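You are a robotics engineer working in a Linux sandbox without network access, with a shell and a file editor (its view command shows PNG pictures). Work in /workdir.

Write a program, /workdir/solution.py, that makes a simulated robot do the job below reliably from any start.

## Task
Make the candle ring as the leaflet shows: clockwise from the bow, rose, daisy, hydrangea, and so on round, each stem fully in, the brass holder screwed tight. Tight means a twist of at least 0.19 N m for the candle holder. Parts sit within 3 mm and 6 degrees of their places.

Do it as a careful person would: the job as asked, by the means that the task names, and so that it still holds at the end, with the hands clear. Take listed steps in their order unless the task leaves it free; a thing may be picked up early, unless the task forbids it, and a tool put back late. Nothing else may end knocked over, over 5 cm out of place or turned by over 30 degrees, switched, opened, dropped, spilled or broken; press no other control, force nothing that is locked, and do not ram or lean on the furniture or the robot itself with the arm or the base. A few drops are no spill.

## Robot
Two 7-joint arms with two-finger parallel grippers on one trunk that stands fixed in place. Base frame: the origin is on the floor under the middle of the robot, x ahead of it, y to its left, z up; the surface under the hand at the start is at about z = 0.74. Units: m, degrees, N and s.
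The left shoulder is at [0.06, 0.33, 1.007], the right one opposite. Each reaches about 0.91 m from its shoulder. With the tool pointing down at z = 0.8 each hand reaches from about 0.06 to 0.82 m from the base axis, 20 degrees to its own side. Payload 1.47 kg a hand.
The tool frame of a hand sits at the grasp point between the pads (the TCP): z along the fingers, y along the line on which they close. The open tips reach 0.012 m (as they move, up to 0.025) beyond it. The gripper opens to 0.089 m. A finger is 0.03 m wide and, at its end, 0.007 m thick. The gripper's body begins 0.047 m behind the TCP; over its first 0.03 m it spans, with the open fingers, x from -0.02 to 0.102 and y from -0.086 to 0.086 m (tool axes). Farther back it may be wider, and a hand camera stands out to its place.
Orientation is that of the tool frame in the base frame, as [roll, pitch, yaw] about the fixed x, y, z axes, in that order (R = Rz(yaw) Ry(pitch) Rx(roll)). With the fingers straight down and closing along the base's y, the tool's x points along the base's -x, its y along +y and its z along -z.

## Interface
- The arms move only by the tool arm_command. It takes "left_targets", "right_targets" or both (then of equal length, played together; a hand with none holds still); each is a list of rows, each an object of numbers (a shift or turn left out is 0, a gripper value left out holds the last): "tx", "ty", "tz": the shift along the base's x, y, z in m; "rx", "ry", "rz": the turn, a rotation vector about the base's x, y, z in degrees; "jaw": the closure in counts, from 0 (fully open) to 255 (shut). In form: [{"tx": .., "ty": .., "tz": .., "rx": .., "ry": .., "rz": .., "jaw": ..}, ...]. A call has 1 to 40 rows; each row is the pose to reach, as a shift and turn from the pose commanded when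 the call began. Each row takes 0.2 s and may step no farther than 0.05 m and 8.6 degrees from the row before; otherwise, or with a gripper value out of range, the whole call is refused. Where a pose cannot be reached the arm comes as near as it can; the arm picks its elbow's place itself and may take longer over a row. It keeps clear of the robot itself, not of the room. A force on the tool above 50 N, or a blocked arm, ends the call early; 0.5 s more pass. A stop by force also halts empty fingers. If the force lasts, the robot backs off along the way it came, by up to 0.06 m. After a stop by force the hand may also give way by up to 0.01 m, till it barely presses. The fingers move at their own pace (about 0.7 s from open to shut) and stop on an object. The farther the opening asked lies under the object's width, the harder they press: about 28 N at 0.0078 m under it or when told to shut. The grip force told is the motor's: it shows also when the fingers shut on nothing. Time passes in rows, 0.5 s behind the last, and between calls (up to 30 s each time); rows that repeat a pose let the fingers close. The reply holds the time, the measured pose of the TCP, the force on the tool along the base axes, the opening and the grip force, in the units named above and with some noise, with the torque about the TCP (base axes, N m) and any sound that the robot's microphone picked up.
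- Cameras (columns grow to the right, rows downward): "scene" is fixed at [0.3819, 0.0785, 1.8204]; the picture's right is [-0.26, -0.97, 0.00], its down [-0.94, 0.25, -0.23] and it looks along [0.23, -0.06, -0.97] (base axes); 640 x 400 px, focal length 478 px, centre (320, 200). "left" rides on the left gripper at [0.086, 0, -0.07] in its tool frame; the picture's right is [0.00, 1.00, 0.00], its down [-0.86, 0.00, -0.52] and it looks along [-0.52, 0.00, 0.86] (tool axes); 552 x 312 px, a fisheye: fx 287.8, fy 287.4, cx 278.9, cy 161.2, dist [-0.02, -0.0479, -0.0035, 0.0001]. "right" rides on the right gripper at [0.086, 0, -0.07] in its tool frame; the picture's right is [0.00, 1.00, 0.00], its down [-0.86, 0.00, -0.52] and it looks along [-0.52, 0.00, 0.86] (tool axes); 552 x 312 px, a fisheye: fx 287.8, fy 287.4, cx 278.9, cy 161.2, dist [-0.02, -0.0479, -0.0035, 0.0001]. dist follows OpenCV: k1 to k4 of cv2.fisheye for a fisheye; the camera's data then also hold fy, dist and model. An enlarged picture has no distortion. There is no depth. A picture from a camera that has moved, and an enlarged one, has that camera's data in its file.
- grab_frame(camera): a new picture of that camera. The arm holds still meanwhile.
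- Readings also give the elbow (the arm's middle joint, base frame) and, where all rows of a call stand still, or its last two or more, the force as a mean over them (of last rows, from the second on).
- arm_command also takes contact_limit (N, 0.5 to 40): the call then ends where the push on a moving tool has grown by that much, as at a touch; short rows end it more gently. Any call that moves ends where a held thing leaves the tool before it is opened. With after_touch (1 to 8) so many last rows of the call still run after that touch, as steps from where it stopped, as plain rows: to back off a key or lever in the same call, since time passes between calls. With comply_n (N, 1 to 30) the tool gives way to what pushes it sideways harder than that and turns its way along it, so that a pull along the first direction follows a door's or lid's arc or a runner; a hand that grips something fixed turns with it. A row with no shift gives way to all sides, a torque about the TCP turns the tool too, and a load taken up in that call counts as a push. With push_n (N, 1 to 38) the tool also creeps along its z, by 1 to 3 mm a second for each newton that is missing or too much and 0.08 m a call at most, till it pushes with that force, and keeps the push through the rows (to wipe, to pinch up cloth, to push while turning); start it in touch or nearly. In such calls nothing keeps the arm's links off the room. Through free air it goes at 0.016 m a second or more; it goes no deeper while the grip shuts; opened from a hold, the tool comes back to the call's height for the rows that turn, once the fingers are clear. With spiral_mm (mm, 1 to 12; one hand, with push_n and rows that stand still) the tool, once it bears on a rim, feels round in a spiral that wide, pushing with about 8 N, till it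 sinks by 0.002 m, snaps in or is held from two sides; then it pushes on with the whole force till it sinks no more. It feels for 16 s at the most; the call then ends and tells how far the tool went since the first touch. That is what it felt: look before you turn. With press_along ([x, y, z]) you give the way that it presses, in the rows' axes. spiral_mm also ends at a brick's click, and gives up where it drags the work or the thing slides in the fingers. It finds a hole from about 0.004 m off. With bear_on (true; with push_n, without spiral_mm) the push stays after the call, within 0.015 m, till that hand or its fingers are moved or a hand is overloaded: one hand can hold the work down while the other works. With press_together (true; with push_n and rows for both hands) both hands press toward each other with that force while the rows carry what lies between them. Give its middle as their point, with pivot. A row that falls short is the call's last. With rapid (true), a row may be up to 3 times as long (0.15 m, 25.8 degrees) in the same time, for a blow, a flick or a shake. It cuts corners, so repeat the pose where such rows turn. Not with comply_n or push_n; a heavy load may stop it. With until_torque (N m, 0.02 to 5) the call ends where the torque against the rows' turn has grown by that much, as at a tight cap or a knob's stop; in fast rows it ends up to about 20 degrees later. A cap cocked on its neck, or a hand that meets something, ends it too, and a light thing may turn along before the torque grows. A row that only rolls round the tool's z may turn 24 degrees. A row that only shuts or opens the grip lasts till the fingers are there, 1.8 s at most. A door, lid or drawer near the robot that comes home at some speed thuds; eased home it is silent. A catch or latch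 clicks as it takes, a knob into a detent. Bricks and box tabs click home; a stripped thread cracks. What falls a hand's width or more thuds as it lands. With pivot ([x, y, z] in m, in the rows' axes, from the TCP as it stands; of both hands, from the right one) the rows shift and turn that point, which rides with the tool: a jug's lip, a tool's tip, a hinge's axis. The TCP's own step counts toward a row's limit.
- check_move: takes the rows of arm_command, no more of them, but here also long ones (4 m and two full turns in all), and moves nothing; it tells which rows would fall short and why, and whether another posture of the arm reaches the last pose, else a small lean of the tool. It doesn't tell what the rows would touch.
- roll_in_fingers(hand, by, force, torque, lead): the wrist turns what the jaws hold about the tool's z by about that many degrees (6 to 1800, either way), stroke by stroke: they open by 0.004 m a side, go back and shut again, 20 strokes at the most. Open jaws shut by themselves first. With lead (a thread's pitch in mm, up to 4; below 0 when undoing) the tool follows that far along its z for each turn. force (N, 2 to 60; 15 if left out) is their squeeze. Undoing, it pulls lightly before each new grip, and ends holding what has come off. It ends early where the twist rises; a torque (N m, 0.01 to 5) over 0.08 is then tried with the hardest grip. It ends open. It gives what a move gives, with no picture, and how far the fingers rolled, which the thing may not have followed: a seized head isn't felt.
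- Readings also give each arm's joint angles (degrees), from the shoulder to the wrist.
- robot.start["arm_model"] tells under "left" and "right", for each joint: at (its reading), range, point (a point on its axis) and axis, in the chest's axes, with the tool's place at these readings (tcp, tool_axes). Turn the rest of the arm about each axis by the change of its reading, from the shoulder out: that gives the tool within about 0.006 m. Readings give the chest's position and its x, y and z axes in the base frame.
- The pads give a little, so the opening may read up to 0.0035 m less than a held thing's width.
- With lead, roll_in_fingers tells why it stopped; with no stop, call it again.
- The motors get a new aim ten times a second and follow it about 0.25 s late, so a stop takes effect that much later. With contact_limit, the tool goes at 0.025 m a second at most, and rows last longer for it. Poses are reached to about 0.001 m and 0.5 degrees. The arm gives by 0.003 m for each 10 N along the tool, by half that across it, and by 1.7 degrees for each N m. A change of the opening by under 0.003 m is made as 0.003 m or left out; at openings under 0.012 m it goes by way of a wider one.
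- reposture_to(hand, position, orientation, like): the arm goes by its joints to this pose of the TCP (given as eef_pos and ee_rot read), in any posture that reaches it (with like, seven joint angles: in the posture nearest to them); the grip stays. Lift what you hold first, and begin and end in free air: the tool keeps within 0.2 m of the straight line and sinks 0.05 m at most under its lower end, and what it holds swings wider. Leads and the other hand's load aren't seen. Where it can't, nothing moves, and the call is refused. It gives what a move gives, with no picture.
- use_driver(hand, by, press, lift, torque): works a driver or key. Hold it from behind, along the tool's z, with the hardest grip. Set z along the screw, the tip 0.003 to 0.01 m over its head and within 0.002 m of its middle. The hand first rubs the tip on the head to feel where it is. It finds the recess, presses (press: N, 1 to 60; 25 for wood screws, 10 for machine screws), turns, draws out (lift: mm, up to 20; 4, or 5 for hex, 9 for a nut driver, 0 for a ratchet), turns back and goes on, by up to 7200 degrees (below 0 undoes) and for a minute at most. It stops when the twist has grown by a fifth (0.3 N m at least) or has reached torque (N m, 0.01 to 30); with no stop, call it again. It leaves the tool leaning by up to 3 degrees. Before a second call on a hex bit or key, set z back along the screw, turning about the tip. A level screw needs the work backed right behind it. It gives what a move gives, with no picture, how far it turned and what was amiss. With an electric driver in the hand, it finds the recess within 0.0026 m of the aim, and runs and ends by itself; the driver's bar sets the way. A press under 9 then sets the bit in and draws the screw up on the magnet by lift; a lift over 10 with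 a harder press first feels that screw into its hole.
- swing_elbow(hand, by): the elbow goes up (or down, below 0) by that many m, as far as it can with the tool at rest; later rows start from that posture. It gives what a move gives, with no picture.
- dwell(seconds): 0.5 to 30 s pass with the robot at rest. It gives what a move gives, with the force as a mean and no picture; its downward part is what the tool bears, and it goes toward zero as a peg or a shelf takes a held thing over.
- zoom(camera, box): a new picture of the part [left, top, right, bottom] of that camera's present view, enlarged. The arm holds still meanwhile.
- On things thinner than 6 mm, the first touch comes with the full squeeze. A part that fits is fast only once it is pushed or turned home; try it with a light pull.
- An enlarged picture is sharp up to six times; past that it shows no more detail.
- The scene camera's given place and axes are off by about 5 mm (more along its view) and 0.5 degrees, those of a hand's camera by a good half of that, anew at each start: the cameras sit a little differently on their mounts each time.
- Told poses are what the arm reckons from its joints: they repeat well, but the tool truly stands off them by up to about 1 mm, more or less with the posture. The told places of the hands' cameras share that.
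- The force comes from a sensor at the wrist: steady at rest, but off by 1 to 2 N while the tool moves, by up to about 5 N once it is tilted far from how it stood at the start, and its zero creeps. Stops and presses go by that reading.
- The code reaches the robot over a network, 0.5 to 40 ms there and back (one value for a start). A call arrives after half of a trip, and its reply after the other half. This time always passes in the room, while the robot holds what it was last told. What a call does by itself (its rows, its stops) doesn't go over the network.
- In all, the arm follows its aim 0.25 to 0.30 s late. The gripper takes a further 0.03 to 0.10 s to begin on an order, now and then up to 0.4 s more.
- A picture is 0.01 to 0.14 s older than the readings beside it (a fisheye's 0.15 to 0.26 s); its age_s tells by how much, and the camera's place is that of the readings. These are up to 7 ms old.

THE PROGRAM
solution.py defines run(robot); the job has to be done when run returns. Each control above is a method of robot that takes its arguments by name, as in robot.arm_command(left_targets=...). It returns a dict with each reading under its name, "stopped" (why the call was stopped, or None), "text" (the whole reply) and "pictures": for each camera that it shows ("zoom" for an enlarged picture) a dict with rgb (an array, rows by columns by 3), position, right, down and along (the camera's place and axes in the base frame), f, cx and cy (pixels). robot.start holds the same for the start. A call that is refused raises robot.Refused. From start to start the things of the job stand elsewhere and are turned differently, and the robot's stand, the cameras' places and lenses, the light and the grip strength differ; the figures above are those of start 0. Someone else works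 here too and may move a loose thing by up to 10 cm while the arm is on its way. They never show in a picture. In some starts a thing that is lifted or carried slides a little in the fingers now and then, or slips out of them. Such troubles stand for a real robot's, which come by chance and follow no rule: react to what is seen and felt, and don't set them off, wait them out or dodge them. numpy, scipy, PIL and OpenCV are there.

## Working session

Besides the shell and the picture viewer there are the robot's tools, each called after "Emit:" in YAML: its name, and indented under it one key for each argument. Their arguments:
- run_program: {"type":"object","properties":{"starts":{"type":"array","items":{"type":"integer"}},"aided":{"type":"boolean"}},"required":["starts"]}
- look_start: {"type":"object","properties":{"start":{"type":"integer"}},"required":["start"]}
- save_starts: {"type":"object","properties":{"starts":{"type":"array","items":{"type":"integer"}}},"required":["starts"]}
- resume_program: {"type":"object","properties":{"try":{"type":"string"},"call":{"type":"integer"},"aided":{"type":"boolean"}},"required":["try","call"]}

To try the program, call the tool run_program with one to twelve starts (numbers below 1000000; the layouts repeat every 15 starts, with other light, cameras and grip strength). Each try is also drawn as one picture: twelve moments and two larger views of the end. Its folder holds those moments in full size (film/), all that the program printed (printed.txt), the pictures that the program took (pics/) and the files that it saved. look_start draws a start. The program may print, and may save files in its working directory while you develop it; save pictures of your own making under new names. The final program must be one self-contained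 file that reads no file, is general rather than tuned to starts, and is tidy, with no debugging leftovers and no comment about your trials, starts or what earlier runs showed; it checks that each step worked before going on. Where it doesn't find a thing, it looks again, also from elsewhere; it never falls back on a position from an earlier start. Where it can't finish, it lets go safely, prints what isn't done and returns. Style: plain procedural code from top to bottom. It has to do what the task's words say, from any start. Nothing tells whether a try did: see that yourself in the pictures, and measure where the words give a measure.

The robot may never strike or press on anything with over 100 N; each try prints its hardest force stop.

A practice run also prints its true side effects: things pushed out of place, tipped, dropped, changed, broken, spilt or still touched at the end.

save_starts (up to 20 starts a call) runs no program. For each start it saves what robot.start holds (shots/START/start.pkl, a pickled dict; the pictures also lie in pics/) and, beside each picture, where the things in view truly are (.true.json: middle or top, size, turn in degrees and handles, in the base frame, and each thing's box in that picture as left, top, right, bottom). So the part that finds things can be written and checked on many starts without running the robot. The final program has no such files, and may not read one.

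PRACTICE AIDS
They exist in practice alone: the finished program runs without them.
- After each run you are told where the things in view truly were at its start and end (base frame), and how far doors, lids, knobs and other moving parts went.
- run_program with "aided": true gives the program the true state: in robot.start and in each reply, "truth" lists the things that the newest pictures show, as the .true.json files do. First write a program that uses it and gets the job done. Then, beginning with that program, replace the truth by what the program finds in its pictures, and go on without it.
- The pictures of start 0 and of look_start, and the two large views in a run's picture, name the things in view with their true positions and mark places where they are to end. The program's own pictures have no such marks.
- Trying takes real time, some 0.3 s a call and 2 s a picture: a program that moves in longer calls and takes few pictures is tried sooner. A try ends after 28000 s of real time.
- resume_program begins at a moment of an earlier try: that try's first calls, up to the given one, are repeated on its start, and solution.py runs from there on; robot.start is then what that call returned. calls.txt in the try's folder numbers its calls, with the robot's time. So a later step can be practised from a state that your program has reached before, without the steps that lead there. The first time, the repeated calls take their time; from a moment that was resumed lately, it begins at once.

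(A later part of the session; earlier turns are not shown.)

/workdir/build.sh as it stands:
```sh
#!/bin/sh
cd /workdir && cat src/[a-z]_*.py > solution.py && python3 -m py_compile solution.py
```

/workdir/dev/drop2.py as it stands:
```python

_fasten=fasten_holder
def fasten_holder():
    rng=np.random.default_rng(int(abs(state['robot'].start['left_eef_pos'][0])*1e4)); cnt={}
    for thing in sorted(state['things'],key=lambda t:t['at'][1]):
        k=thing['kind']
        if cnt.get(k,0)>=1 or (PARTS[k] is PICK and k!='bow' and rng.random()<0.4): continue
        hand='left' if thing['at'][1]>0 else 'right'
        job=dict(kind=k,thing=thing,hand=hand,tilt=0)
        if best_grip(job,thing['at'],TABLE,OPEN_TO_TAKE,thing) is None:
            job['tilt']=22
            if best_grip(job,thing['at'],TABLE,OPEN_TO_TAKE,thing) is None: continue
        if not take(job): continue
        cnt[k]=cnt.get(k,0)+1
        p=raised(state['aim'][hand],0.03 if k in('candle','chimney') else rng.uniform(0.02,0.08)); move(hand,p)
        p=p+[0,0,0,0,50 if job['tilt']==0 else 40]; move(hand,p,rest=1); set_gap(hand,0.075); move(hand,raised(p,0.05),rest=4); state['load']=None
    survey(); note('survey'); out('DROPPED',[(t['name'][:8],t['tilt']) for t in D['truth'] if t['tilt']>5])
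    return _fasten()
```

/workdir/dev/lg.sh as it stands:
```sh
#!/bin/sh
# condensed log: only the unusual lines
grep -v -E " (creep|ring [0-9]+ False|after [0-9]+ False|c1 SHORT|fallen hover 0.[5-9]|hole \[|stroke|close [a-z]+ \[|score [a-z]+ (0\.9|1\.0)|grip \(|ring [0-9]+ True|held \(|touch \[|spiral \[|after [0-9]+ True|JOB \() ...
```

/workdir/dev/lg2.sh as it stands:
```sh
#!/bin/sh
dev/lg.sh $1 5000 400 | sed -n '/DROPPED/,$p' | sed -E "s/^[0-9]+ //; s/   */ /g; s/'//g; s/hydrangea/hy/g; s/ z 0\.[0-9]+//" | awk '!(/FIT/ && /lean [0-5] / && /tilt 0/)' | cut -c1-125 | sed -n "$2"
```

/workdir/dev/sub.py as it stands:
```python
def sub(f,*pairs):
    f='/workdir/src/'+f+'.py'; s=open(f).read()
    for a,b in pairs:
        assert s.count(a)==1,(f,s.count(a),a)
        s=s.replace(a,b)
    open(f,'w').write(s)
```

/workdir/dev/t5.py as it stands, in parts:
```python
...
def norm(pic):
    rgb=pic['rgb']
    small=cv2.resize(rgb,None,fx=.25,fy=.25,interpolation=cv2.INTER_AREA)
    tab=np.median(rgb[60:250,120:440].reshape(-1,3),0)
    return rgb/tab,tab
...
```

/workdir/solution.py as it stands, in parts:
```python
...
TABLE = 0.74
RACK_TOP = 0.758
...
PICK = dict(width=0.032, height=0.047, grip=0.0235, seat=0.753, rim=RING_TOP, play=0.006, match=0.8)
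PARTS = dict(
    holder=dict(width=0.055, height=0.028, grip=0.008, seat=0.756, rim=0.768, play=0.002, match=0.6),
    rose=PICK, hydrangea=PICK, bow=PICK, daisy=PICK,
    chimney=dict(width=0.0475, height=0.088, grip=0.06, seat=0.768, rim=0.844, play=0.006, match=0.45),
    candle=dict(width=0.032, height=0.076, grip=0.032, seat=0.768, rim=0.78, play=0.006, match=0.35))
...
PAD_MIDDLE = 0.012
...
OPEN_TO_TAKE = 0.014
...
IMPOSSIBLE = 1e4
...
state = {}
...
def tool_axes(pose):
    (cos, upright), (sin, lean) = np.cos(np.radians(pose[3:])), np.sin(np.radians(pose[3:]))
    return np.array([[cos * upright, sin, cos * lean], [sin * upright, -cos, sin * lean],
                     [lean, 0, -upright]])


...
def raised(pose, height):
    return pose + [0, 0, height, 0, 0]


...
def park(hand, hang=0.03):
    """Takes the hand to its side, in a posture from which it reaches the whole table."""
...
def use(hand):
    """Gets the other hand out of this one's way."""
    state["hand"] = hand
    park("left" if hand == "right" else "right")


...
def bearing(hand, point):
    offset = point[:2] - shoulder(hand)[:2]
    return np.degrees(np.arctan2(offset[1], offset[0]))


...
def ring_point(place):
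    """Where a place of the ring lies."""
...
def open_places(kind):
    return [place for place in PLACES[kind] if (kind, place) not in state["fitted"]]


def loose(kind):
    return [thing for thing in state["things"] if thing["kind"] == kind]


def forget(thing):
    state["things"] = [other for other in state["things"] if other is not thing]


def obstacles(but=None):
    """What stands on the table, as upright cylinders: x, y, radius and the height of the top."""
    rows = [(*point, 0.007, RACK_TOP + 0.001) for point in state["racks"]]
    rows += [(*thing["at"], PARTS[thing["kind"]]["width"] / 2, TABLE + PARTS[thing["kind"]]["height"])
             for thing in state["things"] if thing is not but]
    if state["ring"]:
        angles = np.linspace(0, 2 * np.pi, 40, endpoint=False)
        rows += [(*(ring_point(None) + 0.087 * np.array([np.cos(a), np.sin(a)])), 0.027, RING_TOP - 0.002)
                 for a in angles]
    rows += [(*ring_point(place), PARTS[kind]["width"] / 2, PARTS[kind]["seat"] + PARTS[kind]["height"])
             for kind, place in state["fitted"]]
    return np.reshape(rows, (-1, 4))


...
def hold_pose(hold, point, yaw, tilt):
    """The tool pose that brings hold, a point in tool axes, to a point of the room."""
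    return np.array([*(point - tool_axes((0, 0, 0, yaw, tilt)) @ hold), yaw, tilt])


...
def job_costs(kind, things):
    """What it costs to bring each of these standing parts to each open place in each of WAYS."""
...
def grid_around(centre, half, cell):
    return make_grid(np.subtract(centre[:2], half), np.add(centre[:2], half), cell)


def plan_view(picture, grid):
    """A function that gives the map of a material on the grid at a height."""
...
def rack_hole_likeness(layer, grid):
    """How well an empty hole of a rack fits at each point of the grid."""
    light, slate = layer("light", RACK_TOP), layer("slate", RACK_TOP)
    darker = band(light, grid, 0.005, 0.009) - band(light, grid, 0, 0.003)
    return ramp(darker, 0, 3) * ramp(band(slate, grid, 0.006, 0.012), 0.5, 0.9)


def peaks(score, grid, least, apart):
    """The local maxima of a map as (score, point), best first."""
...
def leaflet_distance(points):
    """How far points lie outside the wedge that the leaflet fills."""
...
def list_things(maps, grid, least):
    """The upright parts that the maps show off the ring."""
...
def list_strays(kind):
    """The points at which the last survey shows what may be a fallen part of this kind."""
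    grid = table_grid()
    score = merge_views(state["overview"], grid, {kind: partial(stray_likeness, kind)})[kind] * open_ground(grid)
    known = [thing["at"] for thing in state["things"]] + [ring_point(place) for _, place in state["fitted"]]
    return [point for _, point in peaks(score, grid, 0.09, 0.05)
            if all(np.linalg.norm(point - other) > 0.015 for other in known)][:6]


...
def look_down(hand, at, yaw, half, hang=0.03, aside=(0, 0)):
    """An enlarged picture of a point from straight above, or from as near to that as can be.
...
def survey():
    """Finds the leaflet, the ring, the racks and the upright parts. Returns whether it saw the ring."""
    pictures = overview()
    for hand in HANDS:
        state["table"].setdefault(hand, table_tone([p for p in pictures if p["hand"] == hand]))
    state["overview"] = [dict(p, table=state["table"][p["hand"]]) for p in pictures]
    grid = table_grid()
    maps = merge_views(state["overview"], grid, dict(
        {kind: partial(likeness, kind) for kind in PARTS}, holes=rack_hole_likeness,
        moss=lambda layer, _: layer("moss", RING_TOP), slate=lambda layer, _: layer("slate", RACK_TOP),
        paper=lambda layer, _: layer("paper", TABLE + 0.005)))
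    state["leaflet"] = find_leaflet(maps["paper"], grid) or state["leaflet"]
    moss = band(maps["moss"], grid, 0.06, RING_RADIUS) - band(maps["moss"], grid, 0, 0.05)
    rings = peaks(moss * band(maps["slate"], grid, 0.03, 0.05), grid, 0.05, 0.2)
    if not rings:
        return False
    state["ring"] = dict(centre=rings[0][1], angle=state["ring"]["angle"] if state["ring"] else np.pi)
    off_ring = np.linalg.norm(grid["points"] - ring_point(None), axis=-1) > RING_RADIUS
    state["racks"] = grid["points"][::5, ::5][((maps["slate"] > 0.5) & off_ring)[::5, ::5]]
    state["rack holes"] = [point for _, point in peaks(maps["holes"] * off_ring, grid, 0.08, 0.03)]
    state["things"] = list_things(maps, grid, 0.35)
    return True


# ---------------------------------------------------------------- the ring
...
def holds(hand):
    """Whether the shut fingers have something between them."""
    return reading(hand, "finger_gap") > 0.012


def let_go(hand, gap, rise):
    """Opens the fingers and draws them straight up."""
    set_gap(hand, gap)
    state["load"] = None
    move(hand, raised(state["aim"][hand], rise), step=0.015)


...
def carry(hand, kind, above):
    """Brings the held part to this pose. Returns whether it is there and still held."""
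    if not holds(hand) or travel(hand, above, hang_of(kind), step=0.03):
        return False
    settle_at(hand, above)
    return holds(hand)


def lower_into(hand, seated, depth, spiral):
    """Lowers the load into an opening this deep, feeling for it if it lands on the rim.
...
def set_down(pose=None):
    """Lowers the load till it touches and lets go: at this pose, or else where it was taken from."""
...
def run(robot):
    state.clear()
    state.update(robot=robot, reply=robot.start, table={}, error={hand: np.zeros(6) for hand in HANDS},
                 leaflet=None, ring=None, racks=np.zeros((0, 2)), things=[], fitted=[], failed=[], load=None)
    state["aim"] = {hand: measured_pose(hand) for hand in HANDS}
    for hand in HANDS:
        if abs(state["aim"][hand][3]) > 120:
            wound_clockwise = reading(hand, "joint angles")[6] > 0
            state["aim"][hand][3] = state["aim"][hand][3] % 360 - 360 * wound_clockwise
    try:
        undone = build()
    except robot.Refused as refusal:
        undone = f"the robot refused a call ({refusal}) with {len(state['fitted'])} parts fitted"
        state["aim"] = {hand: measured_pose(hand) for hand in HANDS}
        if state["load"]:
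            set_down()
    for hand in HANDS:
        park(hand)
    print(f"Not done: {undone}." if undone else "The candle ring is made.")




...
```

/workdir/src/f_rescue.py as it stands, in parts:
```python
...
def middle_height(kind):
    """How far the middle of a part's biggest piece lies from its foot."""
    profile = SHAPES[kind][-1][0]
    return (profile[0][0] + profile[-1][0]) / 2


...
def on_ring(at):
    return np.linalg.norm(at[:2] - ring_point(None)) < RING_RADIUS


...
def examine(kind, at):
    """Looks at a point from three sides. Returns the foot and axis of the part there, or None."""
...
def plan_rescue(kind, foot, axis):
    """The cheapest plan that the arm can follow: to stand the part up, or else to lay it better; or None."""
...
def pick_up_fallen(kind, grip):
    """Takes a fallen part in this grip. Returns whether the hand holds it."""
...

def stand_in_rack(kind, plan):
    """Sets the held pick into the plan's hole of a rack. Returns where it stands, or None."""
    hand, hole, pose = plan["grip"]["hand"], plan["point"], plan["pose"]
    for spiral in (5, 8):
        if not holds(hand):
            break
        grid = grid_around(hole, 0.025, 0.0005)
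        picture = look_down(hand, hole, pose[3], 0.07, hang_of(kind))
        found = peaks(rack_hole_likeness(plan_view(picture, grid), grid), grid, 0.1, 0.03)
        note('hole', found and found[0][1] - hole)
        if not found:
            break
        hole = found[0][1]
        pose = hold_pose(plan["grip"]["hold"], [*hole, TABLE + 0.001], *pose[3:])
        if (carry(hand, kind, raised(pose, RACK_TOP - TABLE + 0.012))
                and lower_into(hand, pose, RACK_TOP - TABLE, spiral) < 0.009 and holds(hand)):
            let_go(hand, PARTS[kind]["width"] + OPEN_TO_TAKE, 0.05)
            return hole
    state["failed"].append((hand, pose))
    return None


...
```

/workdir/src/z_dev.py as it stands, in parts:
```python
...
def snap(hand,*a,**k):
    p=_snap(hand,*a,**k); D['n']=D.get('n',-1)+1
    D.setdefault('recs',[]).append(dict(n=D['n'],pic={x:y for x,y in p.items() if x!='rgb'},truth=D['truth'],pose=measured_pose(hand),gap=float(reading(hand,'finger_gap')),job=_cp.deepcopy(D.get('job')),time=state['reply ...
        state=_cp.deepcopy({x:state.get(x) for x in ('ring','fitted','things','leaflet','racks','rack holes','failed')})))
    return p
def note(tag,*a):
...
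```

```bash
cd /workdir && for s in 52 53; do dev/lg2.sh 026_start$s '1,$p' | grep -v "RESCUED [a-z]* \[" | grep -v -E "survey|JOB None" | cut -c1-105 | awk '/FIT/{f=$0; next} /PLAN/{p=$0; getline n; if (n ~ /hole None/) {h++; next}; print f; print p; if (n ~ /FIT/) f=n; else print n; next} {print} END{print h" hole None"}' | head -24; echo; done
```

```text
#37 c130 DROPPED [(bow pick, 180), (rose pic, 180), (daisy pi, 180), (hydrange, 180), (rose pic, 180), (b
#55 c245 FIT bow [979.1 493.0 770.7] lean 19 head -161 q 0.91 [300.7 140.4 29.9] tilt 180
#55 c245 PLAN None
#55 c245 RESCUED bow None
#58 c252 FIT bow [672.4 350.7 784.7] lean 179 head 14 q 0.94 [1.8 0.8 -1.8] tilt 180
#58 c256 PLAN (left, (676 357 772 y66 t-30), up 150 sk 0.00 c 62, lay, (506 269 771 y-126 t55))
#78 c385 RESCUED bow None
#110 c543 RESCUED bow None
#113 c552 FIT bow [682.6 -75.8 760.4] lean 13 head -115 q 0.92 [159.4 -344.6 28.3] tilt 90
#113 c556 PLAN (right, (679 -84 811 y-115 t0), up 13 sk 0.00 c 30, stand, (743 -255 792 y6 t13))
#113 c560 missed None 0.0
#116 c570 FIT bow [685.8 -80.9 759.8] lean 8 head 173 q 0.91 [161.5 -344.5 28.1] tilt 90
#116 c570 PLAN None
#116 c570 RESCUED bow None
#127 c593 FIT bow [534.3 282.9 755.6] lean 92 head -124 q 0.82 [0.3 -0.6 -0.2] tilt 90
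#127 c597 PLAN (left, (507 242 772 y-124 t-30), up 60 sk 0.00 c 23, stand, (697 178 790 y-18 t60))
#151 c686 FIT rose [470.7 -267.2 783.8] lean 178 head -154 q 0.93 [-1.0 -1.6 -2.6] tilt 180
#151 c690 PLAN (right, (459 -271 768 y18 t60), up -120 sk 0.00 c 28, lay, (546 -278 773 y18 t-30))
#154 c709 FIT rose [561.5 -273.1 755.2] lean 87 head -162 q 0.86 n/a
#154 c713 PLAN (right, (511 -289 768 y18 t60), up -30 sk 0.00 c 23, stand, (744 -243 794 y102 t-30))
#154 c718 missed stopped in row 2 (right hand): the force on the tool changed by as much as was asked; th
#157 c727 FIT rose [561.6 -272.8 755.3] lean 89 head -162 q 0.87 n/a
#157 c731 PLAN (right, (512 -289 768 y18 t60), up -30 sk 0.00 c 83, stand, (743 -242 794 y102 t-30))
#157 c734 missed stopped in row 2 (right hand): the force on the tool changed by as much as was asked; th

#37 c129 DROPPED [(bow pick, 64), (daisy pi, 90), (rose pic, 90), (hydrange, 180), (hydrange, 64), (batte
#46 c247 score bow 0.70752144
#57 c270 FIT bow [566.4 112.5 741.8] lean 62 head -3 q 0.78 [0.2 -1.4 0.7] tilt 64
#57 c274 PLAN (left, (607 110 774 y-6 t-15), up 47 sk 0.05 c 27, stand, (647 147 792 y-18 t47))
#64 c309 score rose 0.5986411
#105 c494 RESCUED rose None
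#106 c497 close rose None err n/a
#123 c536 FIT rose [502.9 -378.5 742.6] lean 64 head -111 q 0.87 [-1.8 -3.2 0.8] tilt 64
#123 c540 PLAN (right, (486 -412 774 y-42 t15), up 51 sk 0.84 c 72, lay, (460 -97 772 y90 t-15))
#126 c557 FIT rose [435.0 -121.5 754.4] lean 89 head 33 q 0.84 [1.7 0.4 -0.1] tilt 90
#126 c561 PLAN (right, (465 -102 768 y33 t0), up 90 sk 0.00 c 10, lay, (559 -375 773 y-78 t25))
#129 c578 FIT rose [553.9 -349.0 743.1] lean 67 head -79 q 0.86 [0.1 -3.2 0.4] tilt 65
#129 c582 PLAN (right, (563 -393 768 y101 t60), up -7 sk 0.00 c 13, stand, (673 -257 793 y6 t-7))
#133 c604 FIT rose [505.8 -362.3 755.5] lean 93 head 160 q 0.85 [-2.2 -0.3 -0.8] tilt 90
#133 c608 PLAN (right, (456 -349 770 y6 t55), up -35 sk 0.44 c 51, lay, (475 -24 773 y42 t30))
#136 c627 FIT rose [514.6 -9.8 742.9] lean 66 head -149 q 0.88 [-2.9 -1.8 0.5] tilt 65
#136 c631 PLAN (right, (476 -33 768 y31 t60), up -6 sk 0.00 c 8, stand, (673 -372 792 y-6 t-6))
#136 c634 missed stopped in row 2 (right hand): the force on the tool changed by as much as was asked; th
#139 c643 FIT rose [513.8 -10.1 743.7] lean 65 head -150 q 0.86 [-3.6 -1.8 1.6] tilt 65
#139 c647 PLAN (left, (475 -33 768 y30 t60), up -5 sk 0.00 c 15, stand, (650 89 792 y-18 t-5))
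#139 c650 missed stopped in row 2 (left hand): the force on the tool changed by as much as was asked; the
#142 c661 FIT rose [514.8 -10.1 743.3] lean 68 head -150 q 0.87 [-3.1 -1.8 0.2] tilt 65
#142 c665 PLAN (left, (475 -33 772 y-150 t-30), up 38 sk 0.01 c 21, stand, (638 93 794 y-18 t38))
#142 c669 missed stopped in row 2 (left hand): the force on the tool changed by as much as was asked; the
```

```bash
cd /workdir && python3 - <<'E'
import sys; sys.path.insert(0,'dev')
from sub import sub
s=open('/workdir/src/f_rescue.py').read()
a=s.index('def stand_in_rack')
s=s[:a]+'''def find_rack_hole(hand, near):
    """Where the empty hole of a rack near this point lies exactly, or None."""
    use(hand)
    grid = grid_around(near, 0.025, 0.0005)
    picture = look_down(hand, near, bearing(hand, near), 0.07)
    found = peaks(rack_hole_likeness(plan_view(picture, grid), grid), grid, 0.1, 0.03)
    note('hole', found and found[0][1] - near)
    park(hand)
    return found[0][1] if found else None


def stand_in_rack(kind, plan):
    """Takes the fallen pick and sets it into the plan's hole of a rack. Returns where it stands, or None."""
    hand = plan["grip"]["hand"]
    hole = find_rack_hole(hand, plan["point"])
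    if hole is None:
        state["rack holes"] = [point for point in state["rack holes"] if point is not plan["point"]]
    if hole is None or not pick_up_fallen(kind, plan["grip"]):
        return None
    pose = hold_pose(plan["grip"]["hold"], [*hole, TABLE + 0.001], *plan["pose"][3:])
    for spiral in (5, 9):
        if (carry(hand, kind, raised(pose, RACK_TOP - TABLE + 0.012))
                and lower_into(hand, pose, RACK_TOP - TABLE, spiral) < 0.009 and holds(hand)):
            let_go(hand, PARTS[kind]["width"] + OPEN_TO_TAKE, 0.05)
            state["rack holes"] = [point for point in state["rack holes"] if point is not plan["point"]]
            return hole
    state["failed"].append((hand, pose))
    set_down()
    return None


def is_taken(kind, point):
    """Whether the leaflet or a known part leaves no room for a part of this kind at this point."""
    known = [(thing["kind"], thing["at"]) for thing in state["things"]]
    known += [(other, ring_point(place)) for other, place in state["fitted"]]
    return leaflet_distance(point) < 0.006 or any(
        np.linalg.norm(point[:2] - at) < 0.35 * (PARTS[kind]["width"] + PARTS[other]["width"]) for other, at in known)


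def rescue(kind, at):
    """Sees to it that the part near this point stands where it can be taken. Returns where, or None."""
    for _ in range(6):
        found = examine(kind, at)
        if found is None:
            return None
        foot, axis = found
        middle = foot + middle_height(kind) * axis
        at = middle[:2]
        if is_taken(kind, middle):
            return None
        if axis[2] > 0.95 and not on_ring(at) and job_costs(kind, [dict(at=at)]).min() < IMPOSSIBLE:
            return at
        plan = plan_rescue(kind, foot, axis)
        note('plan', plan)
        if plan is None:
            return None
        hand = plan["grip"]["hand"]
        if plan["point"] is not None and PARTS[kind] is PICK:
            hole = stand_in_rack(kind, plan)
            if hole is not None:
                return hole
        elif pick_up_fallen(kind, plan["grip"]):
            set_down(plan["pose"])
            state["failed"].append((hand, plan["pose"]))
            at = (state["aim"][hand][:3] + PAD_MIDDLE * tool_axes(state["aim"][hand])[:, 2])[:2]
    return None


def recover(kind):
    """Looks for the parts of this kind that are still needed, and sees to it that they stand."""
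    state["strays"] = [stray for stray in state["strays"] if stray["kind"] != kind]
    for thing in loose(kind) + list_strays(kind):
        if any(thing is other for other in loose(kind)):
            forget(thing)
        elif len(loose(kind)) == len(open_places(kind)):
            return
        at = rescue(kind, thing["at"])
        note('rescued', kind, at)
        if at is not None:
            state["things"].append(dict(kind=kind, at=at))


'''
open('/workdir/src/f_rescue.py','w').write(s)
sub('d_look',('''    """The points at which the last survey shows what may be a fallen part of this kind."""''','''    """What the last survey shows that may be a fallen part of this kind, the likeliest first."""'''),
('''    return [point for _, point in peaks(score, grid, 0.09, 0.05)
            if all(np.linalg.norm(point - other) > 0.015 for other in known)][:6]''','''    return [dict(kind=kind, at=point) for _, point in peaks(score, grid, 0.09, 0.05)
            if all(np.linalg.norm(point - other) > 0.02 for other in known)][:6]'''),
('''    state["things"] = list_things(maps, grid, 0.35)
''','''    state["things"] = list_things(maps, grid, 0.35)
    missing = {kind: len(open_places(kind)) - len(loose(kind)) for kind in PARTS}
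    state["strays"] = [stray for kind, count in missing.items() if count for stray in list_strays(kind)[:count]]
'''))
sub('b_move',('''    if state["ring"]:
        angles = np.linspace''','''    rows += [(*stray["at"], PARTS[stray["kind"]]["height"] / 2, TABLE + PICK["height"]) for stray in state["strays"]]
    if state["ring"]:
        angles = np.linspace'''))
sub('g_run',('things=[], fitted','things=[], strays=[], fitted'))
sub('z_dev',("'ring','fitted','things',","'ring','fitted','things','strays',"))
E
sed -i "s/(PARTS\[k\] is PICK and k!='bow' and rng.random()<0.4): continue/k=='holder' or (PARTS[k] is PICK and rng.random()<0.6): continue/" dev/drop2.py; ./build.sh; cat dev/drop2.py >> solution.py; sed -i 's/D.get(.cap.,1800)/D.get("cap",2000)/' src/z_dev.py
```

```text
(no output)
```

Emit:
run_program:
  starts: [51,52,53,54]
  aided: true

```text
start 51: the program ran to its end; ended at 1645 s after 949 calls; force stops 0; side effects: none; picture: runs/027_start51/film.png
truly, at the start (base frame, m): moss ring base middle [0.666, 0.021, 0.756], turned -84.0 degrees; daisy pick middle [0.609, 0.367, 0.763], turned -178.0 degrees; rose pick middle [0.481, 0.107, 0.763], turned -102.0 degrees; hydrangea pick middle [0.556, 0.366, 0.763], turned 92.0 degrees; bow pick middle [0.842, 0.368, 0.763], turned 49.0 degrees; rose pick middle [0.595, 0.293, 0.763], turned 56.0 degrees; daisy pick middle [0.54, 0.223, 0.763], turned -77.0 degrees; hydrangea pick middle [0.495, 0.392, 0.763], turned 30.0 degrees; rose pick middle [0.428, -0.052, 0.763], turned 44.0 degrees; hydrangea pick middle [0.546, -0.23, 0.763], turned 85.0 degrees; daisy pick middle [0.491, 0.049, 0.763], turned 156.0 degrees; daisy pick middle [0.778, -0.368, 0.763], turned 143.0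 degrees; hydrangea pick middle [0.438, -0.263, 0.763], turned -89.0 degrees; rose pick middle [0.485, -0.172, 0.763], turned -56.0 degrees; battery candle middle [0.604, 0.214, 0.778], turned -123.0 degrees; candle chimney middle [0.583, -0.311, 0.784], turned -111.0 degrees
truly, at the end (base frame, m): moss ring base middle [0.666, 0.021, 0.756], turned -84.0 degrees; daisy pick middle [0.738, -0.03, 0.776], turned -66.0 degrees; rose pick middle [0.689, 0.107, 0.776], turned -78.0 degrees; hydrangea pick middle [0.647, 0.108, 0.776], turned 97.0 degrees; bow pick middle [0.578, 0.013, 0.776], turned 18.0 degrees; rose pick middle [0.584, 0.054, 0.776], turned -75.0 degrees; daisy pick middle [0.726, 0.086, 0.776], turned -108.0 degrees; hydrangea pick middle [0.593, -0.028, 0.776], turned -32.0 degrees; rose pick middle [0.665, -0.067, 0.776], turned 34.0 degrees; hydrangea pick middle [0.749, 0.051, 0.776], turned 170.0 degrees; daisy pick middle [0.609, 0.088, 0.776], turned -125.0 degrees; daisy pick middle [0.624, -0.056, 0.776], turned 148.0 degrees; hydrangea pick middle [0.706, -0.057, 0.776], turned -77.0 degrees; rose pick middle [0.753, 0.009, 0.776], turned -50.0 degrees; battery candle middle [0.666, 0.021, 0.806], turned -145.0 degrees; candle chimney middle [0.666, 0.022, 0.812], turned -74.0 degrees
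The candle ring is made.
cpu 200 fitted 16

start 52: the program ran to its end; ended at 1532 s after 874 calls; force stops 0; side effects: none; picture: runs/027_start52/film.png
truly, at the start (base frame, m): moss ring base middle [0.682, -0.075, 0.756], turned -91.0 degrees; daisy pick middle [0.655, 0.284, 0.764], turned -90.0 degrees; rose pick middle [0.774, 0.116, 0.763], turned 168.0 degrees; hydrangea pick middle [0.607, 0.395, 0.763], turned -179.0 degrees; bow pick middle [0.693, 0.348, 0.763], turned -87.0 degrees; rose pick middle [0.562, 0.129, 0.763], turned -3.0 degrees; daisy pick middle [0.441, -0.039, 0.763], turned -115.0 degrees; hydrangea pick middle [0.851, 0.195, 0.763], turned 58.0 degrees; rose pick middle [0.493, -0.261, 0.763], turned -112.0 degrees; hydrangea pick middle [0.694, -0.313, 0.764], turned -86.0 degrees; daisy pick middle [0.405, -0.311, 0.763], turned 28.0 degrees; daisy pick middle [0.462, -0.145, 0.763], turned 45.0 degrees; hydrangea pick middle [0.829, -0.353, 0.763], turned -90.0 degrees; rose pick middle [0.53, -0.364, 0.763], turned 36.0 degrees; battery candle middle [0.577, 0.222, 0.778], turned 52.0 degrees; candle chimney middle [0.606, -0.347, 0.784], turned 150.0 degrees
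truly, at the end (base frame, m): moss ring base middle [0.679, -0.075, 0.756], turned -89.0 degrees; daisy pick middle [0.628, -0.004, 0.776], turned -46.0 degrees; rose pick middle [0.709, 0.008, 0.776], turned 165.0 degrees; hydrangea pick middle [0.666, 0.012, 0.776], turned -180.0 degrees; bow pick middle [0.592, -0.077, 0.776], turned -170.0 degrees; rose pick middle [0.601, -0.035, 0.776], turned -66.0 degrees; daisy pick middle [0.746, -0.132, 0.776], turned -117.0 degrees; hydrangea pick middle [0.765, -0.052, 0.776], turned -1.0 degrees; rose pick middle [0.67, -0.162, 0.776], turned -98.0 degrees; hydrangea pick middle [0.712, -0.157, 0.776], turned -76.0 degrees; daisy pick middle [0.631, -0.148, 0.776], turned 21.0 degrees; daisy pick middle [0.744, -0.016, 0.776], turned -146.0 degrees; hydrangea pick middle [0.602, -0.117, 0.776], turned 30.0 degrees; rose pick middle [0.764, -0.095, 0.776], turned 75.0 degrees; battery candle middle [0.678, -0.075, 0.806], turned -3.0 degrees; candle chimney middle [0.679, -0.075, 0.812], turned -79.0 degrees
The candle ring is made.
cpu 155 fitted 16

start 53: the program ran to its end; ended at 1548 s after 940 calls; force stops 0; side effects: none; picture: runs/027_start53/film.png
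truly, at the start (base frame, m): moss ring base middle [0.66, -0.08, 0.756], turned -90.0 degrees; daisy pick middle [0.545, 0.264, 0.763], turned 12.0 degrees; rose pick middle [0.849, 0.173, 0.763], turned 66.0 degrees; hydrangea pick middle [0.5, 0.073, 0.763], turned 172.0 degrees; bow pick middle [0.65, 0.091, 0.764], turned -96.0 degrees; rose pick middle [0.444, 0.096, 0.763], turned 39.0 degrees; daisy pick middle [0.453, -0.032, 0.763], turned -176.0 degrees; hydrangea pick middle [0.845, 0.293, 0.763], turned 150.0 degrees; rose pick middle [0.493, -0.297, 0.763], turned -57.0 degrees; hydrangea pick middle [0.535, -0.444, 0.763], turned 149.0 degrees; daisy pick middle [0.803, -0.297, 0.763], turned 158.0 degrees; daisy pick middle [0.801, -0.429, 0.763], turned 58.0 degrees; hydrangea pick middle [0.501, -0.23, 0.763], turned 153.0 degrees; rose pick middle [0.506, -0.377, 0.763], turned 76.0 degrees; battery candle middle [0.449, -0.164, 0.778], turned 142.0 degrees; candle chimney middle [0.577, -0.245, 0.784], turned -86.0 degrees
truly, at the end (base frame, m): moss ring base middle [0.659, -0.08, 0.756], turned -90.0 degrees; daisy pick middle [0.725, -0.022, 0.776], turned -80.0 degrees; rose pick middle [0.69, 0.002, 0.776], turned 47.0 degrees; hydrangea pick middle [0.691, -0.162, 0.776], turned 150.0 degrees; bow pick middle [0.571, -0.081, 0.776], turned -111.0 degrees; rose pick middle [0.581, -0.04, 0.776], turned -14.0 degrees; daisy pick middle [0.609, -0.007, 0.776], turned -176.0 degrees; hydrangea pick middle [0.648, 0.007, 0.776], turned 157.0 degrees; rose pick middle [0.649, -0.167, 0.776], turned -85.0 degrees; hydrangea pick middle [0.581, -0.122, 0.776], turned 105.0 degrees; daisy pick middle [0.725, -0.138, 0.776], turned -148.0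 degrees; daisy pick middle [0.609, -0.153, 0.776], turned 53.0 degrees; hydrangea pick middle [0.744, -0.059, 0.776], turned -54.0 degrees; rose pick middle [0.745, -0.101, 0.776], turned 113.0 degrees; battery candle middle [0.659, -0.08, 0.806], turned 176.0 degrees; candle chimney middle [0.659, -0.08, 0.812], turned -117.0 degrees
The candle ring is made.
cpu 182 fitted 16

start 54: the program ran to its end; ended at 1535 s after 937 calls; force stops 0; side effects: none; picture: runs/027_start54/film.png
truly, at the start (base frame, m): moss ring base middle [0.685, -0.036, 0.756], turned -93.0 degrees; daisy pick middle [0.529, 0.291, 0.763], turned 24.0 degrees; rose pick middle [0.594, 0.132, 0.763], turned 128.0 degrees; hydrangea pick middle [0.667, 0.204, 0.764], turned -90.0 degrees; bow pick middle [0.419, 0.071, 0.763], turned -127.0 degrees; rose pick middle [0.812, 0.215, 0.763], turned -145.0 degrees; daisy pick middle [0.577, 0.431, 0.763], turned 179.0 degrees; hydrangea pick middle [0.723, 0.204, 0.764], turned -90.0 degrees; rose pick middle [0.834, -0.327, 0.763], turned -81.0 degrees; hydrangea pick middle [0.506, -0.07, 0.763], turned 36.0 degrees; daisy pick middle [0.587, -0.375, 0.763], turned -19.0 degrees; daisy pick middle [0.727, -0.439, 0.763], turned -37.0 degrees; hydrangea pick middle [0.808, -0.21, 0.763], turned -19.0 degrees; rose pick middle [0.432, -0.174, 0.763], turned -160.0 degrees; battery candle middle [0.461, 0.244, 0.778], turned 132.0 degrees; candle chimney middle [0.454, -0.351, 0.784], turned -177.0 degrees
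truly, at the end (base frame, m): moss ring base middle [0.684, -0.036, 0.756], turned -92.0 degrees; daisy pick middle [0.637, 0.038, 0.776], turned 60.0 degrees; rose pick middle [0.608, 0.008, 0.776], turned 116.0 degrees; hydrangea pick middle [0.605, -0.073, 0.776], turned -143.0 degrees; bow pick middle [0.596, -0.032, 0.776], turned -127.0 degrees; rose pick middle [0.719, 0.045, 0.776], turned -162.0 degrees; daisy pick middle [0.752, 0.02, 0.776], turned 137.0 degrees; hydrangea pick middle [0.677, 0.052, 0.776], turned -70.0 degrees; rose pick middle [0.768, -0.06, 0.776], turned -62.0 degrees; hydrangea pick middle [0.712, -0.119, 0.776], turned 25.0 degrees; daisy pick middle [0.748, -0.096, 0.776], turned 33.0 degrees; daisy pick middle [0.631, -0.105, 0.776], turned -29.0 degrees; hydrangea pick middle [0.77, -0.018, 0.776], turned 66.0 degrees; rose pick middle [0.67, -0.122, 0.776], turned -166.0 degrees; battery candle middle [0.684, -0.036, 0.806], turned 108.0 degrees; candle chimney middle [0.684, -0.035, 0.812], turned 41.0 degrees
The candle ring is made.
cpu 170 fitted 16
```

```bash
cd /workdir && rm -rf src_v2 && cp -r src src_v2; for s in 51 52 53 54; do echo "== $s"; dev/lg2.sh 027_start$s '1,$p' | grep -E "DROPPED|missed|SOUND|SHORT|STOP|None" | grep -v "JOB None" | cut -c1-120; grep -c PLAN runs/027_start$s/log.txt; done; grep -h -A4 "hole \[" runs/027_*/log.txt | grep -E "touch|spiral" | cut -d' ' -f4- | cut -c1-30 | tr '\n' ';' | sed 's/  */ /g' | cut -c1-1200
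```

```text
== 51
#33 c113 DROPPED [(daisy pi, 180), (daisy pi, 180), (hydrange, 180), (rose pic, 90), (battery , 90), (candle c, 90)]
#157 c766 SHORT {left: ((734 86 898 y-66 t31), (699 260 898 y-23 t21))}
#158 c768 SHORT {left: ((750 55 831 y-66 t15), (699 258 898 y-24 t21))}
#158 c769 SHORT {left: ((736 86 898 y-66 t31), (699 255 898 y-24 t22))}
#159 c771 SHORT {left: ((749 55 831 y-66 t15), (698 252 898 y-25 t22))}
11
== 52
#33 c110 DROPPED [(bow pick, 113), (daisy pi, 90), (rose pic, 90), (battery , 90), (candle c, 90)]
#86 c408 SHORT {right: ((582 -320 796 y-6 t-10), (588 -318 813 y-6 t-9))}
#86 c409 SHORT {right: ((524 -373 796 y18 t15), (518 -376 780 y18 t14))}
#165 c759 close chimney None err n/a
9
== 53
#33 c106 DROPPED [(daisy pi, 90), (hydrange, 180), (hydrange, 180), (battery , 90), (candle c, 90)]
#46 c235 missed stopped in row 1 (right hand): the force on the tool changed by as much as was asked; the commanded pose
#136 c590 missed stopped in row 2 (right hand): the force on the tool changed by as much as was asked; the commanded pos
#139 c607 missed stopped in row 2 (right hand): the force on the tool changed by as much as was asked; the commanded pos
#165 c731 STOP arm_command stopped in row 4 (right hand): the held thing left the tool; the commanded pose is now the me
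#169 c743 RESCUED candle None
#173 c752 RESCUED candle None
#177 c761 RESCUED candle None
#181 c770 RESCUED candle None
#185 c779 RESCUED candle None
#189 c790 RESCUED candle None
11
== 54
#33 c108 DROPPED [(rose pic, 180), (daisy pi, 90), (hydrange, 180), (battery , 90), (candle c, 90)]
#138 c648 close candle None err n/a
#150 c673 RESCUED candle None
#154 c682 RESCUED candle None
#158 c691 RESCUED candle None
#162 c700 RESCUED candle None
#166 c709 RESCUED candle None
#170 c720 RESCUED candle None
#174 c729 RESCUED candle None
#186 c754 RESCUED candle None
#187 c758 SHORT {left: ((320 296 896 y-54 t31), (338 306 896 y-48 t31))}
#201 c826 close chimney None err n/a
#218 c880 SHORT {right: ((683 -37 937 y24 t8), (646 -52 950 y24 t31))}
#219 c883 SHORT {right: ((683 -37 937 y54 t8), (657 -61 949 y46 t31))}
9
 touch [0.5 -0.6 3.5] [0.5 0.; spiral [6.4 -0.9 3.3] [0.7 3; touch [-0.1 -0.4 3.9] [0.8 0; spiral [-0.1 6.1 4.0] [-2.4 ; touch [-0.4 -0.1 20.1] [-0.5; spiral [2.6 5.9 20.0] [-3.7 ; touch [0.1 0.2 20.2] [-0.4 ; spiral [1.1 8.0 20.0] [-4. ; touch [0.1 -0.1 20.8] [-0.4 ; spiral [0.4 -0.4 1.7] [-0.1 ; touch [-0.1 0.2 3.5] [0.8 0.; spiral [1.9 6.5 3.3] [-3.1 ; touch [-0.8 0.2 17.0] [-0.3 ; spiral [6.8 1.5 1.3] [-0.4 ; touch [0.0 0.4 20.4] [ 0.5 -; spiral [2.8 7.1 4.9] [-3.4 -; touch [0.6 -1.0 3.7] [ 0.9 -; spiral [3.1 5.2 3.4] [-2.9 -; touch [-0.2 -0.7 3.4] [-0.6 ; spiral [2.3 5.6 3.2] [-4.9 ; touch [0.1 -0.4 2.9] [-1.5 ; spiral [2.4 5.7 2.7] [-5.3 ; touch [-0.3 0.1 2.1] [-0.1 ; spiral [2.1 6.6 1.9] [-4.6 ; touch [0.5 -0.0 19.4] [-0.1 ; spiral [-3.6 -4.7 0.5] [-0.5; touch [-0.4 0.3 3.2] [-0.7 -; spiral [4.7 -2.4 3.3] [-0.1 ; touch [0.3 0.3 19.6] [-0.5 -; spiral [4.2 0.4 3.0] [-0.5 -;
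```

```bash
cd /workdir && f(){ sed -n "$2" runs/$1/log.txt | sed -E "s/^[0-9]+ //; s/   */ /g; s/'//g" | cut -c1-118; }; n=$(grep -n "c766 SHORT" runs/027_start51/log.txt | cut -d: -f1); f 027_start51 "$((n-4)),$((n))p"; echo; n=$(grep -n "c880 SHORT" runs/027_start54/log.txt | cut -d: -f1); f 027_start54 "$((n-9)),$((n+9))p"; echo; n=$(grep -n "c648 " runs/027_start54/log.txt | cut -d: -f1); f 027_start54 "$((n-1)),$((n+8))p"; echo;  n=$(grep -n "c731 " runs/027_start53/log.txt | head -1| cut -d: -f1); f 027_start53 "$((n-2)),$((n+5))p"; grep -A3 "c790 " runs/027_start53/log.txt | tail -1;  grep -A5 "c790 " runs/027_start53/log.txt | tail -2
```

```text
#155 c758 JOB (hydrangea, 6, left, 15, [677.8 374.1])
#156 c761 close hydrangea [2.1 7.0] err [0.9 1.1] tilt 0 z 0.764
#157 c763 score hydrangea 1.0
#157 c765 grip (677 381 792 y6 t15) gap 0.0317
#157 c766 SHORT {left: ((734 86 898 y-66 t31), (699 260 898 y-23 t21))}

#212 c849 FIT chimney [398.2 -382.5 763.7] lean 90 head 9 q 0.98 [-0.4 -0.5 -0.3] tilt 90 z 0.764
#212 c853 PLAN (right, (482 -369 774 y9 t-30), up 60 sk 0.00 c 26, stand, (451 -105 826 y30 t60))
#215 c870 FIT chimney [458.6 -99.5 740.0] lean 0 head 0 q 0.95 [-1.4 0.5 0.0] tilt 180 z 0.784
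#215 c870 RESCUED chimney [458.6 -99.5]
#215 c870 JOB (chimney, None, right, 8, [458.6 -99.5])
#216 c873 close chimney [-0.0 0.2] err [-1.4 0.7] tilt 180 z 0.784
#217 c875 score chimney 0.74431854
#217 c877 grip (457 -100 825 y30 t8) gap 0.0475
#218 c879 ring 8 False [0.0 0.0] [0.1 -0.0] t
#218 c880 SHORT {right: ((683 -37 937 y24 t8), (646 -52 950 y24 t31))}
#219 c882 ring 9 False [0.0 0.0] [-0.5 -0.2] 
#219 c883 SHORT {right: ((683 -37 937 y54 t8), (657 -61 949 y46 t31))}
#227 c901 survey 1 ch [684.0 -34.2] 14
#230 c910 FIT chimney [458.5 -99.1 740.0] lean 0 head 0 q 0.95 n/a
#230 c910 RESCUED chimney [458.5 -99.1]
#230 c910 JOB (chimney, None, right, 8, [458.5 -99.1])
#231 c913 close chimney [0.3 0.2] err n/a
#232 c915 score chimney 0.7420816
#232 c917 grip (458 -100 826 y30 t8) gap 0.0475

#137 c644 JOB (candle, None, left, 8, [260.0 568.6])
#138 c648 close candle None err n/a
#146 c662 survey 2 ch ca [683.9 -34.5] 14
#150 c673 RESCUED candle None
#153 c680 FIT candle [484.3 234.4 755.5] lean 90 head 168 q 0.38 [2.1 -0.6 -0.5] tilt 90 z 0.756
#154 c682 RESCUED candle None
#157 c689 FIT candle [671.7 390.3 755.5] lean 90 head -6 q -0.95 [264.5 143.0 -0.5] tilt 90 z 0.756
#158 c691 RESCUED candle None
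#161 c698 FIT candle [931.9 610.0 755.5] lean 90 head 21 q -0.99 [522.3 380.9 -0.5] tilt 90 z 0.756
#162 c700 RESCUED candle None

#165 c720 FIT candle [468.8 -157.2 755.5] lean 90 head -165 q 0.58 [0.0 -0.7 -0.5] tilt 90 z 0.756
#165 c724 PLAN (right, (429 -167 771 y15 t-15), up -105 sk 0.00 c 1, lay, (523 -400 772 y-6 t-15))
#165 c731 STOP arm_command stopped in row 4 (right hand): the held thing left the tool; the commanded pose is now the 
#169 c743 RESCUED candle None
#172 c750 FIT candle [784.2 -236.7 755.5] lean 90 head 85 q -0.14 [370.7 -31.8 -0.5] tilt 90 z 0.756
#173 c752 RESCUED candle None
#176 c759 FIT candle [571.0 -208.8 755.5] lean 90 head -16 q -0.41 [190.5 -52.3 -0.5] tilt 90 z 0.756
#177 c761 RESCUED candle None
1352 #200 c817   PLAN ('right', '(416 -168 771 y13 t-15)', 'up -105 sk 0.00 c 2', 'lay', '(422 -18 772 y42 t-15)')
1382 #203 c834   FIT candle [452.0 8.8 755.5] lean 90 head -138 q 0.50 [-0.1 -0.8 -0.5] tilt 90 z 0.756
1386 #203 c838   PLAN ('right', '(407 -32 770 y42 t55)', 'up -35 sk 0.00 c 14', 'stand', '(432 -401 802 y-6 t-33)')
```

```bash
cd /workdir; ls; cat build.sh; wc -l src/*
```

```text
__pycache__
build.sh
dev
mont.py
pics
runs
shots
solution.py
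src
src_v1
src_v2
start0
#!/bin/sh
cd /workdir && cat src/[a-z]_*.py > solution.py && python3 -m py_compile solution.py
   80 src/a_head.py
  310 src/b_move.py
  213 src/c_see.py
  192 src/d_look.py
  259 src/e_work.py
  306 src/f_rescue.py
   77 src/g_run.py
   68 src/z_dev.py
 1505 total
```

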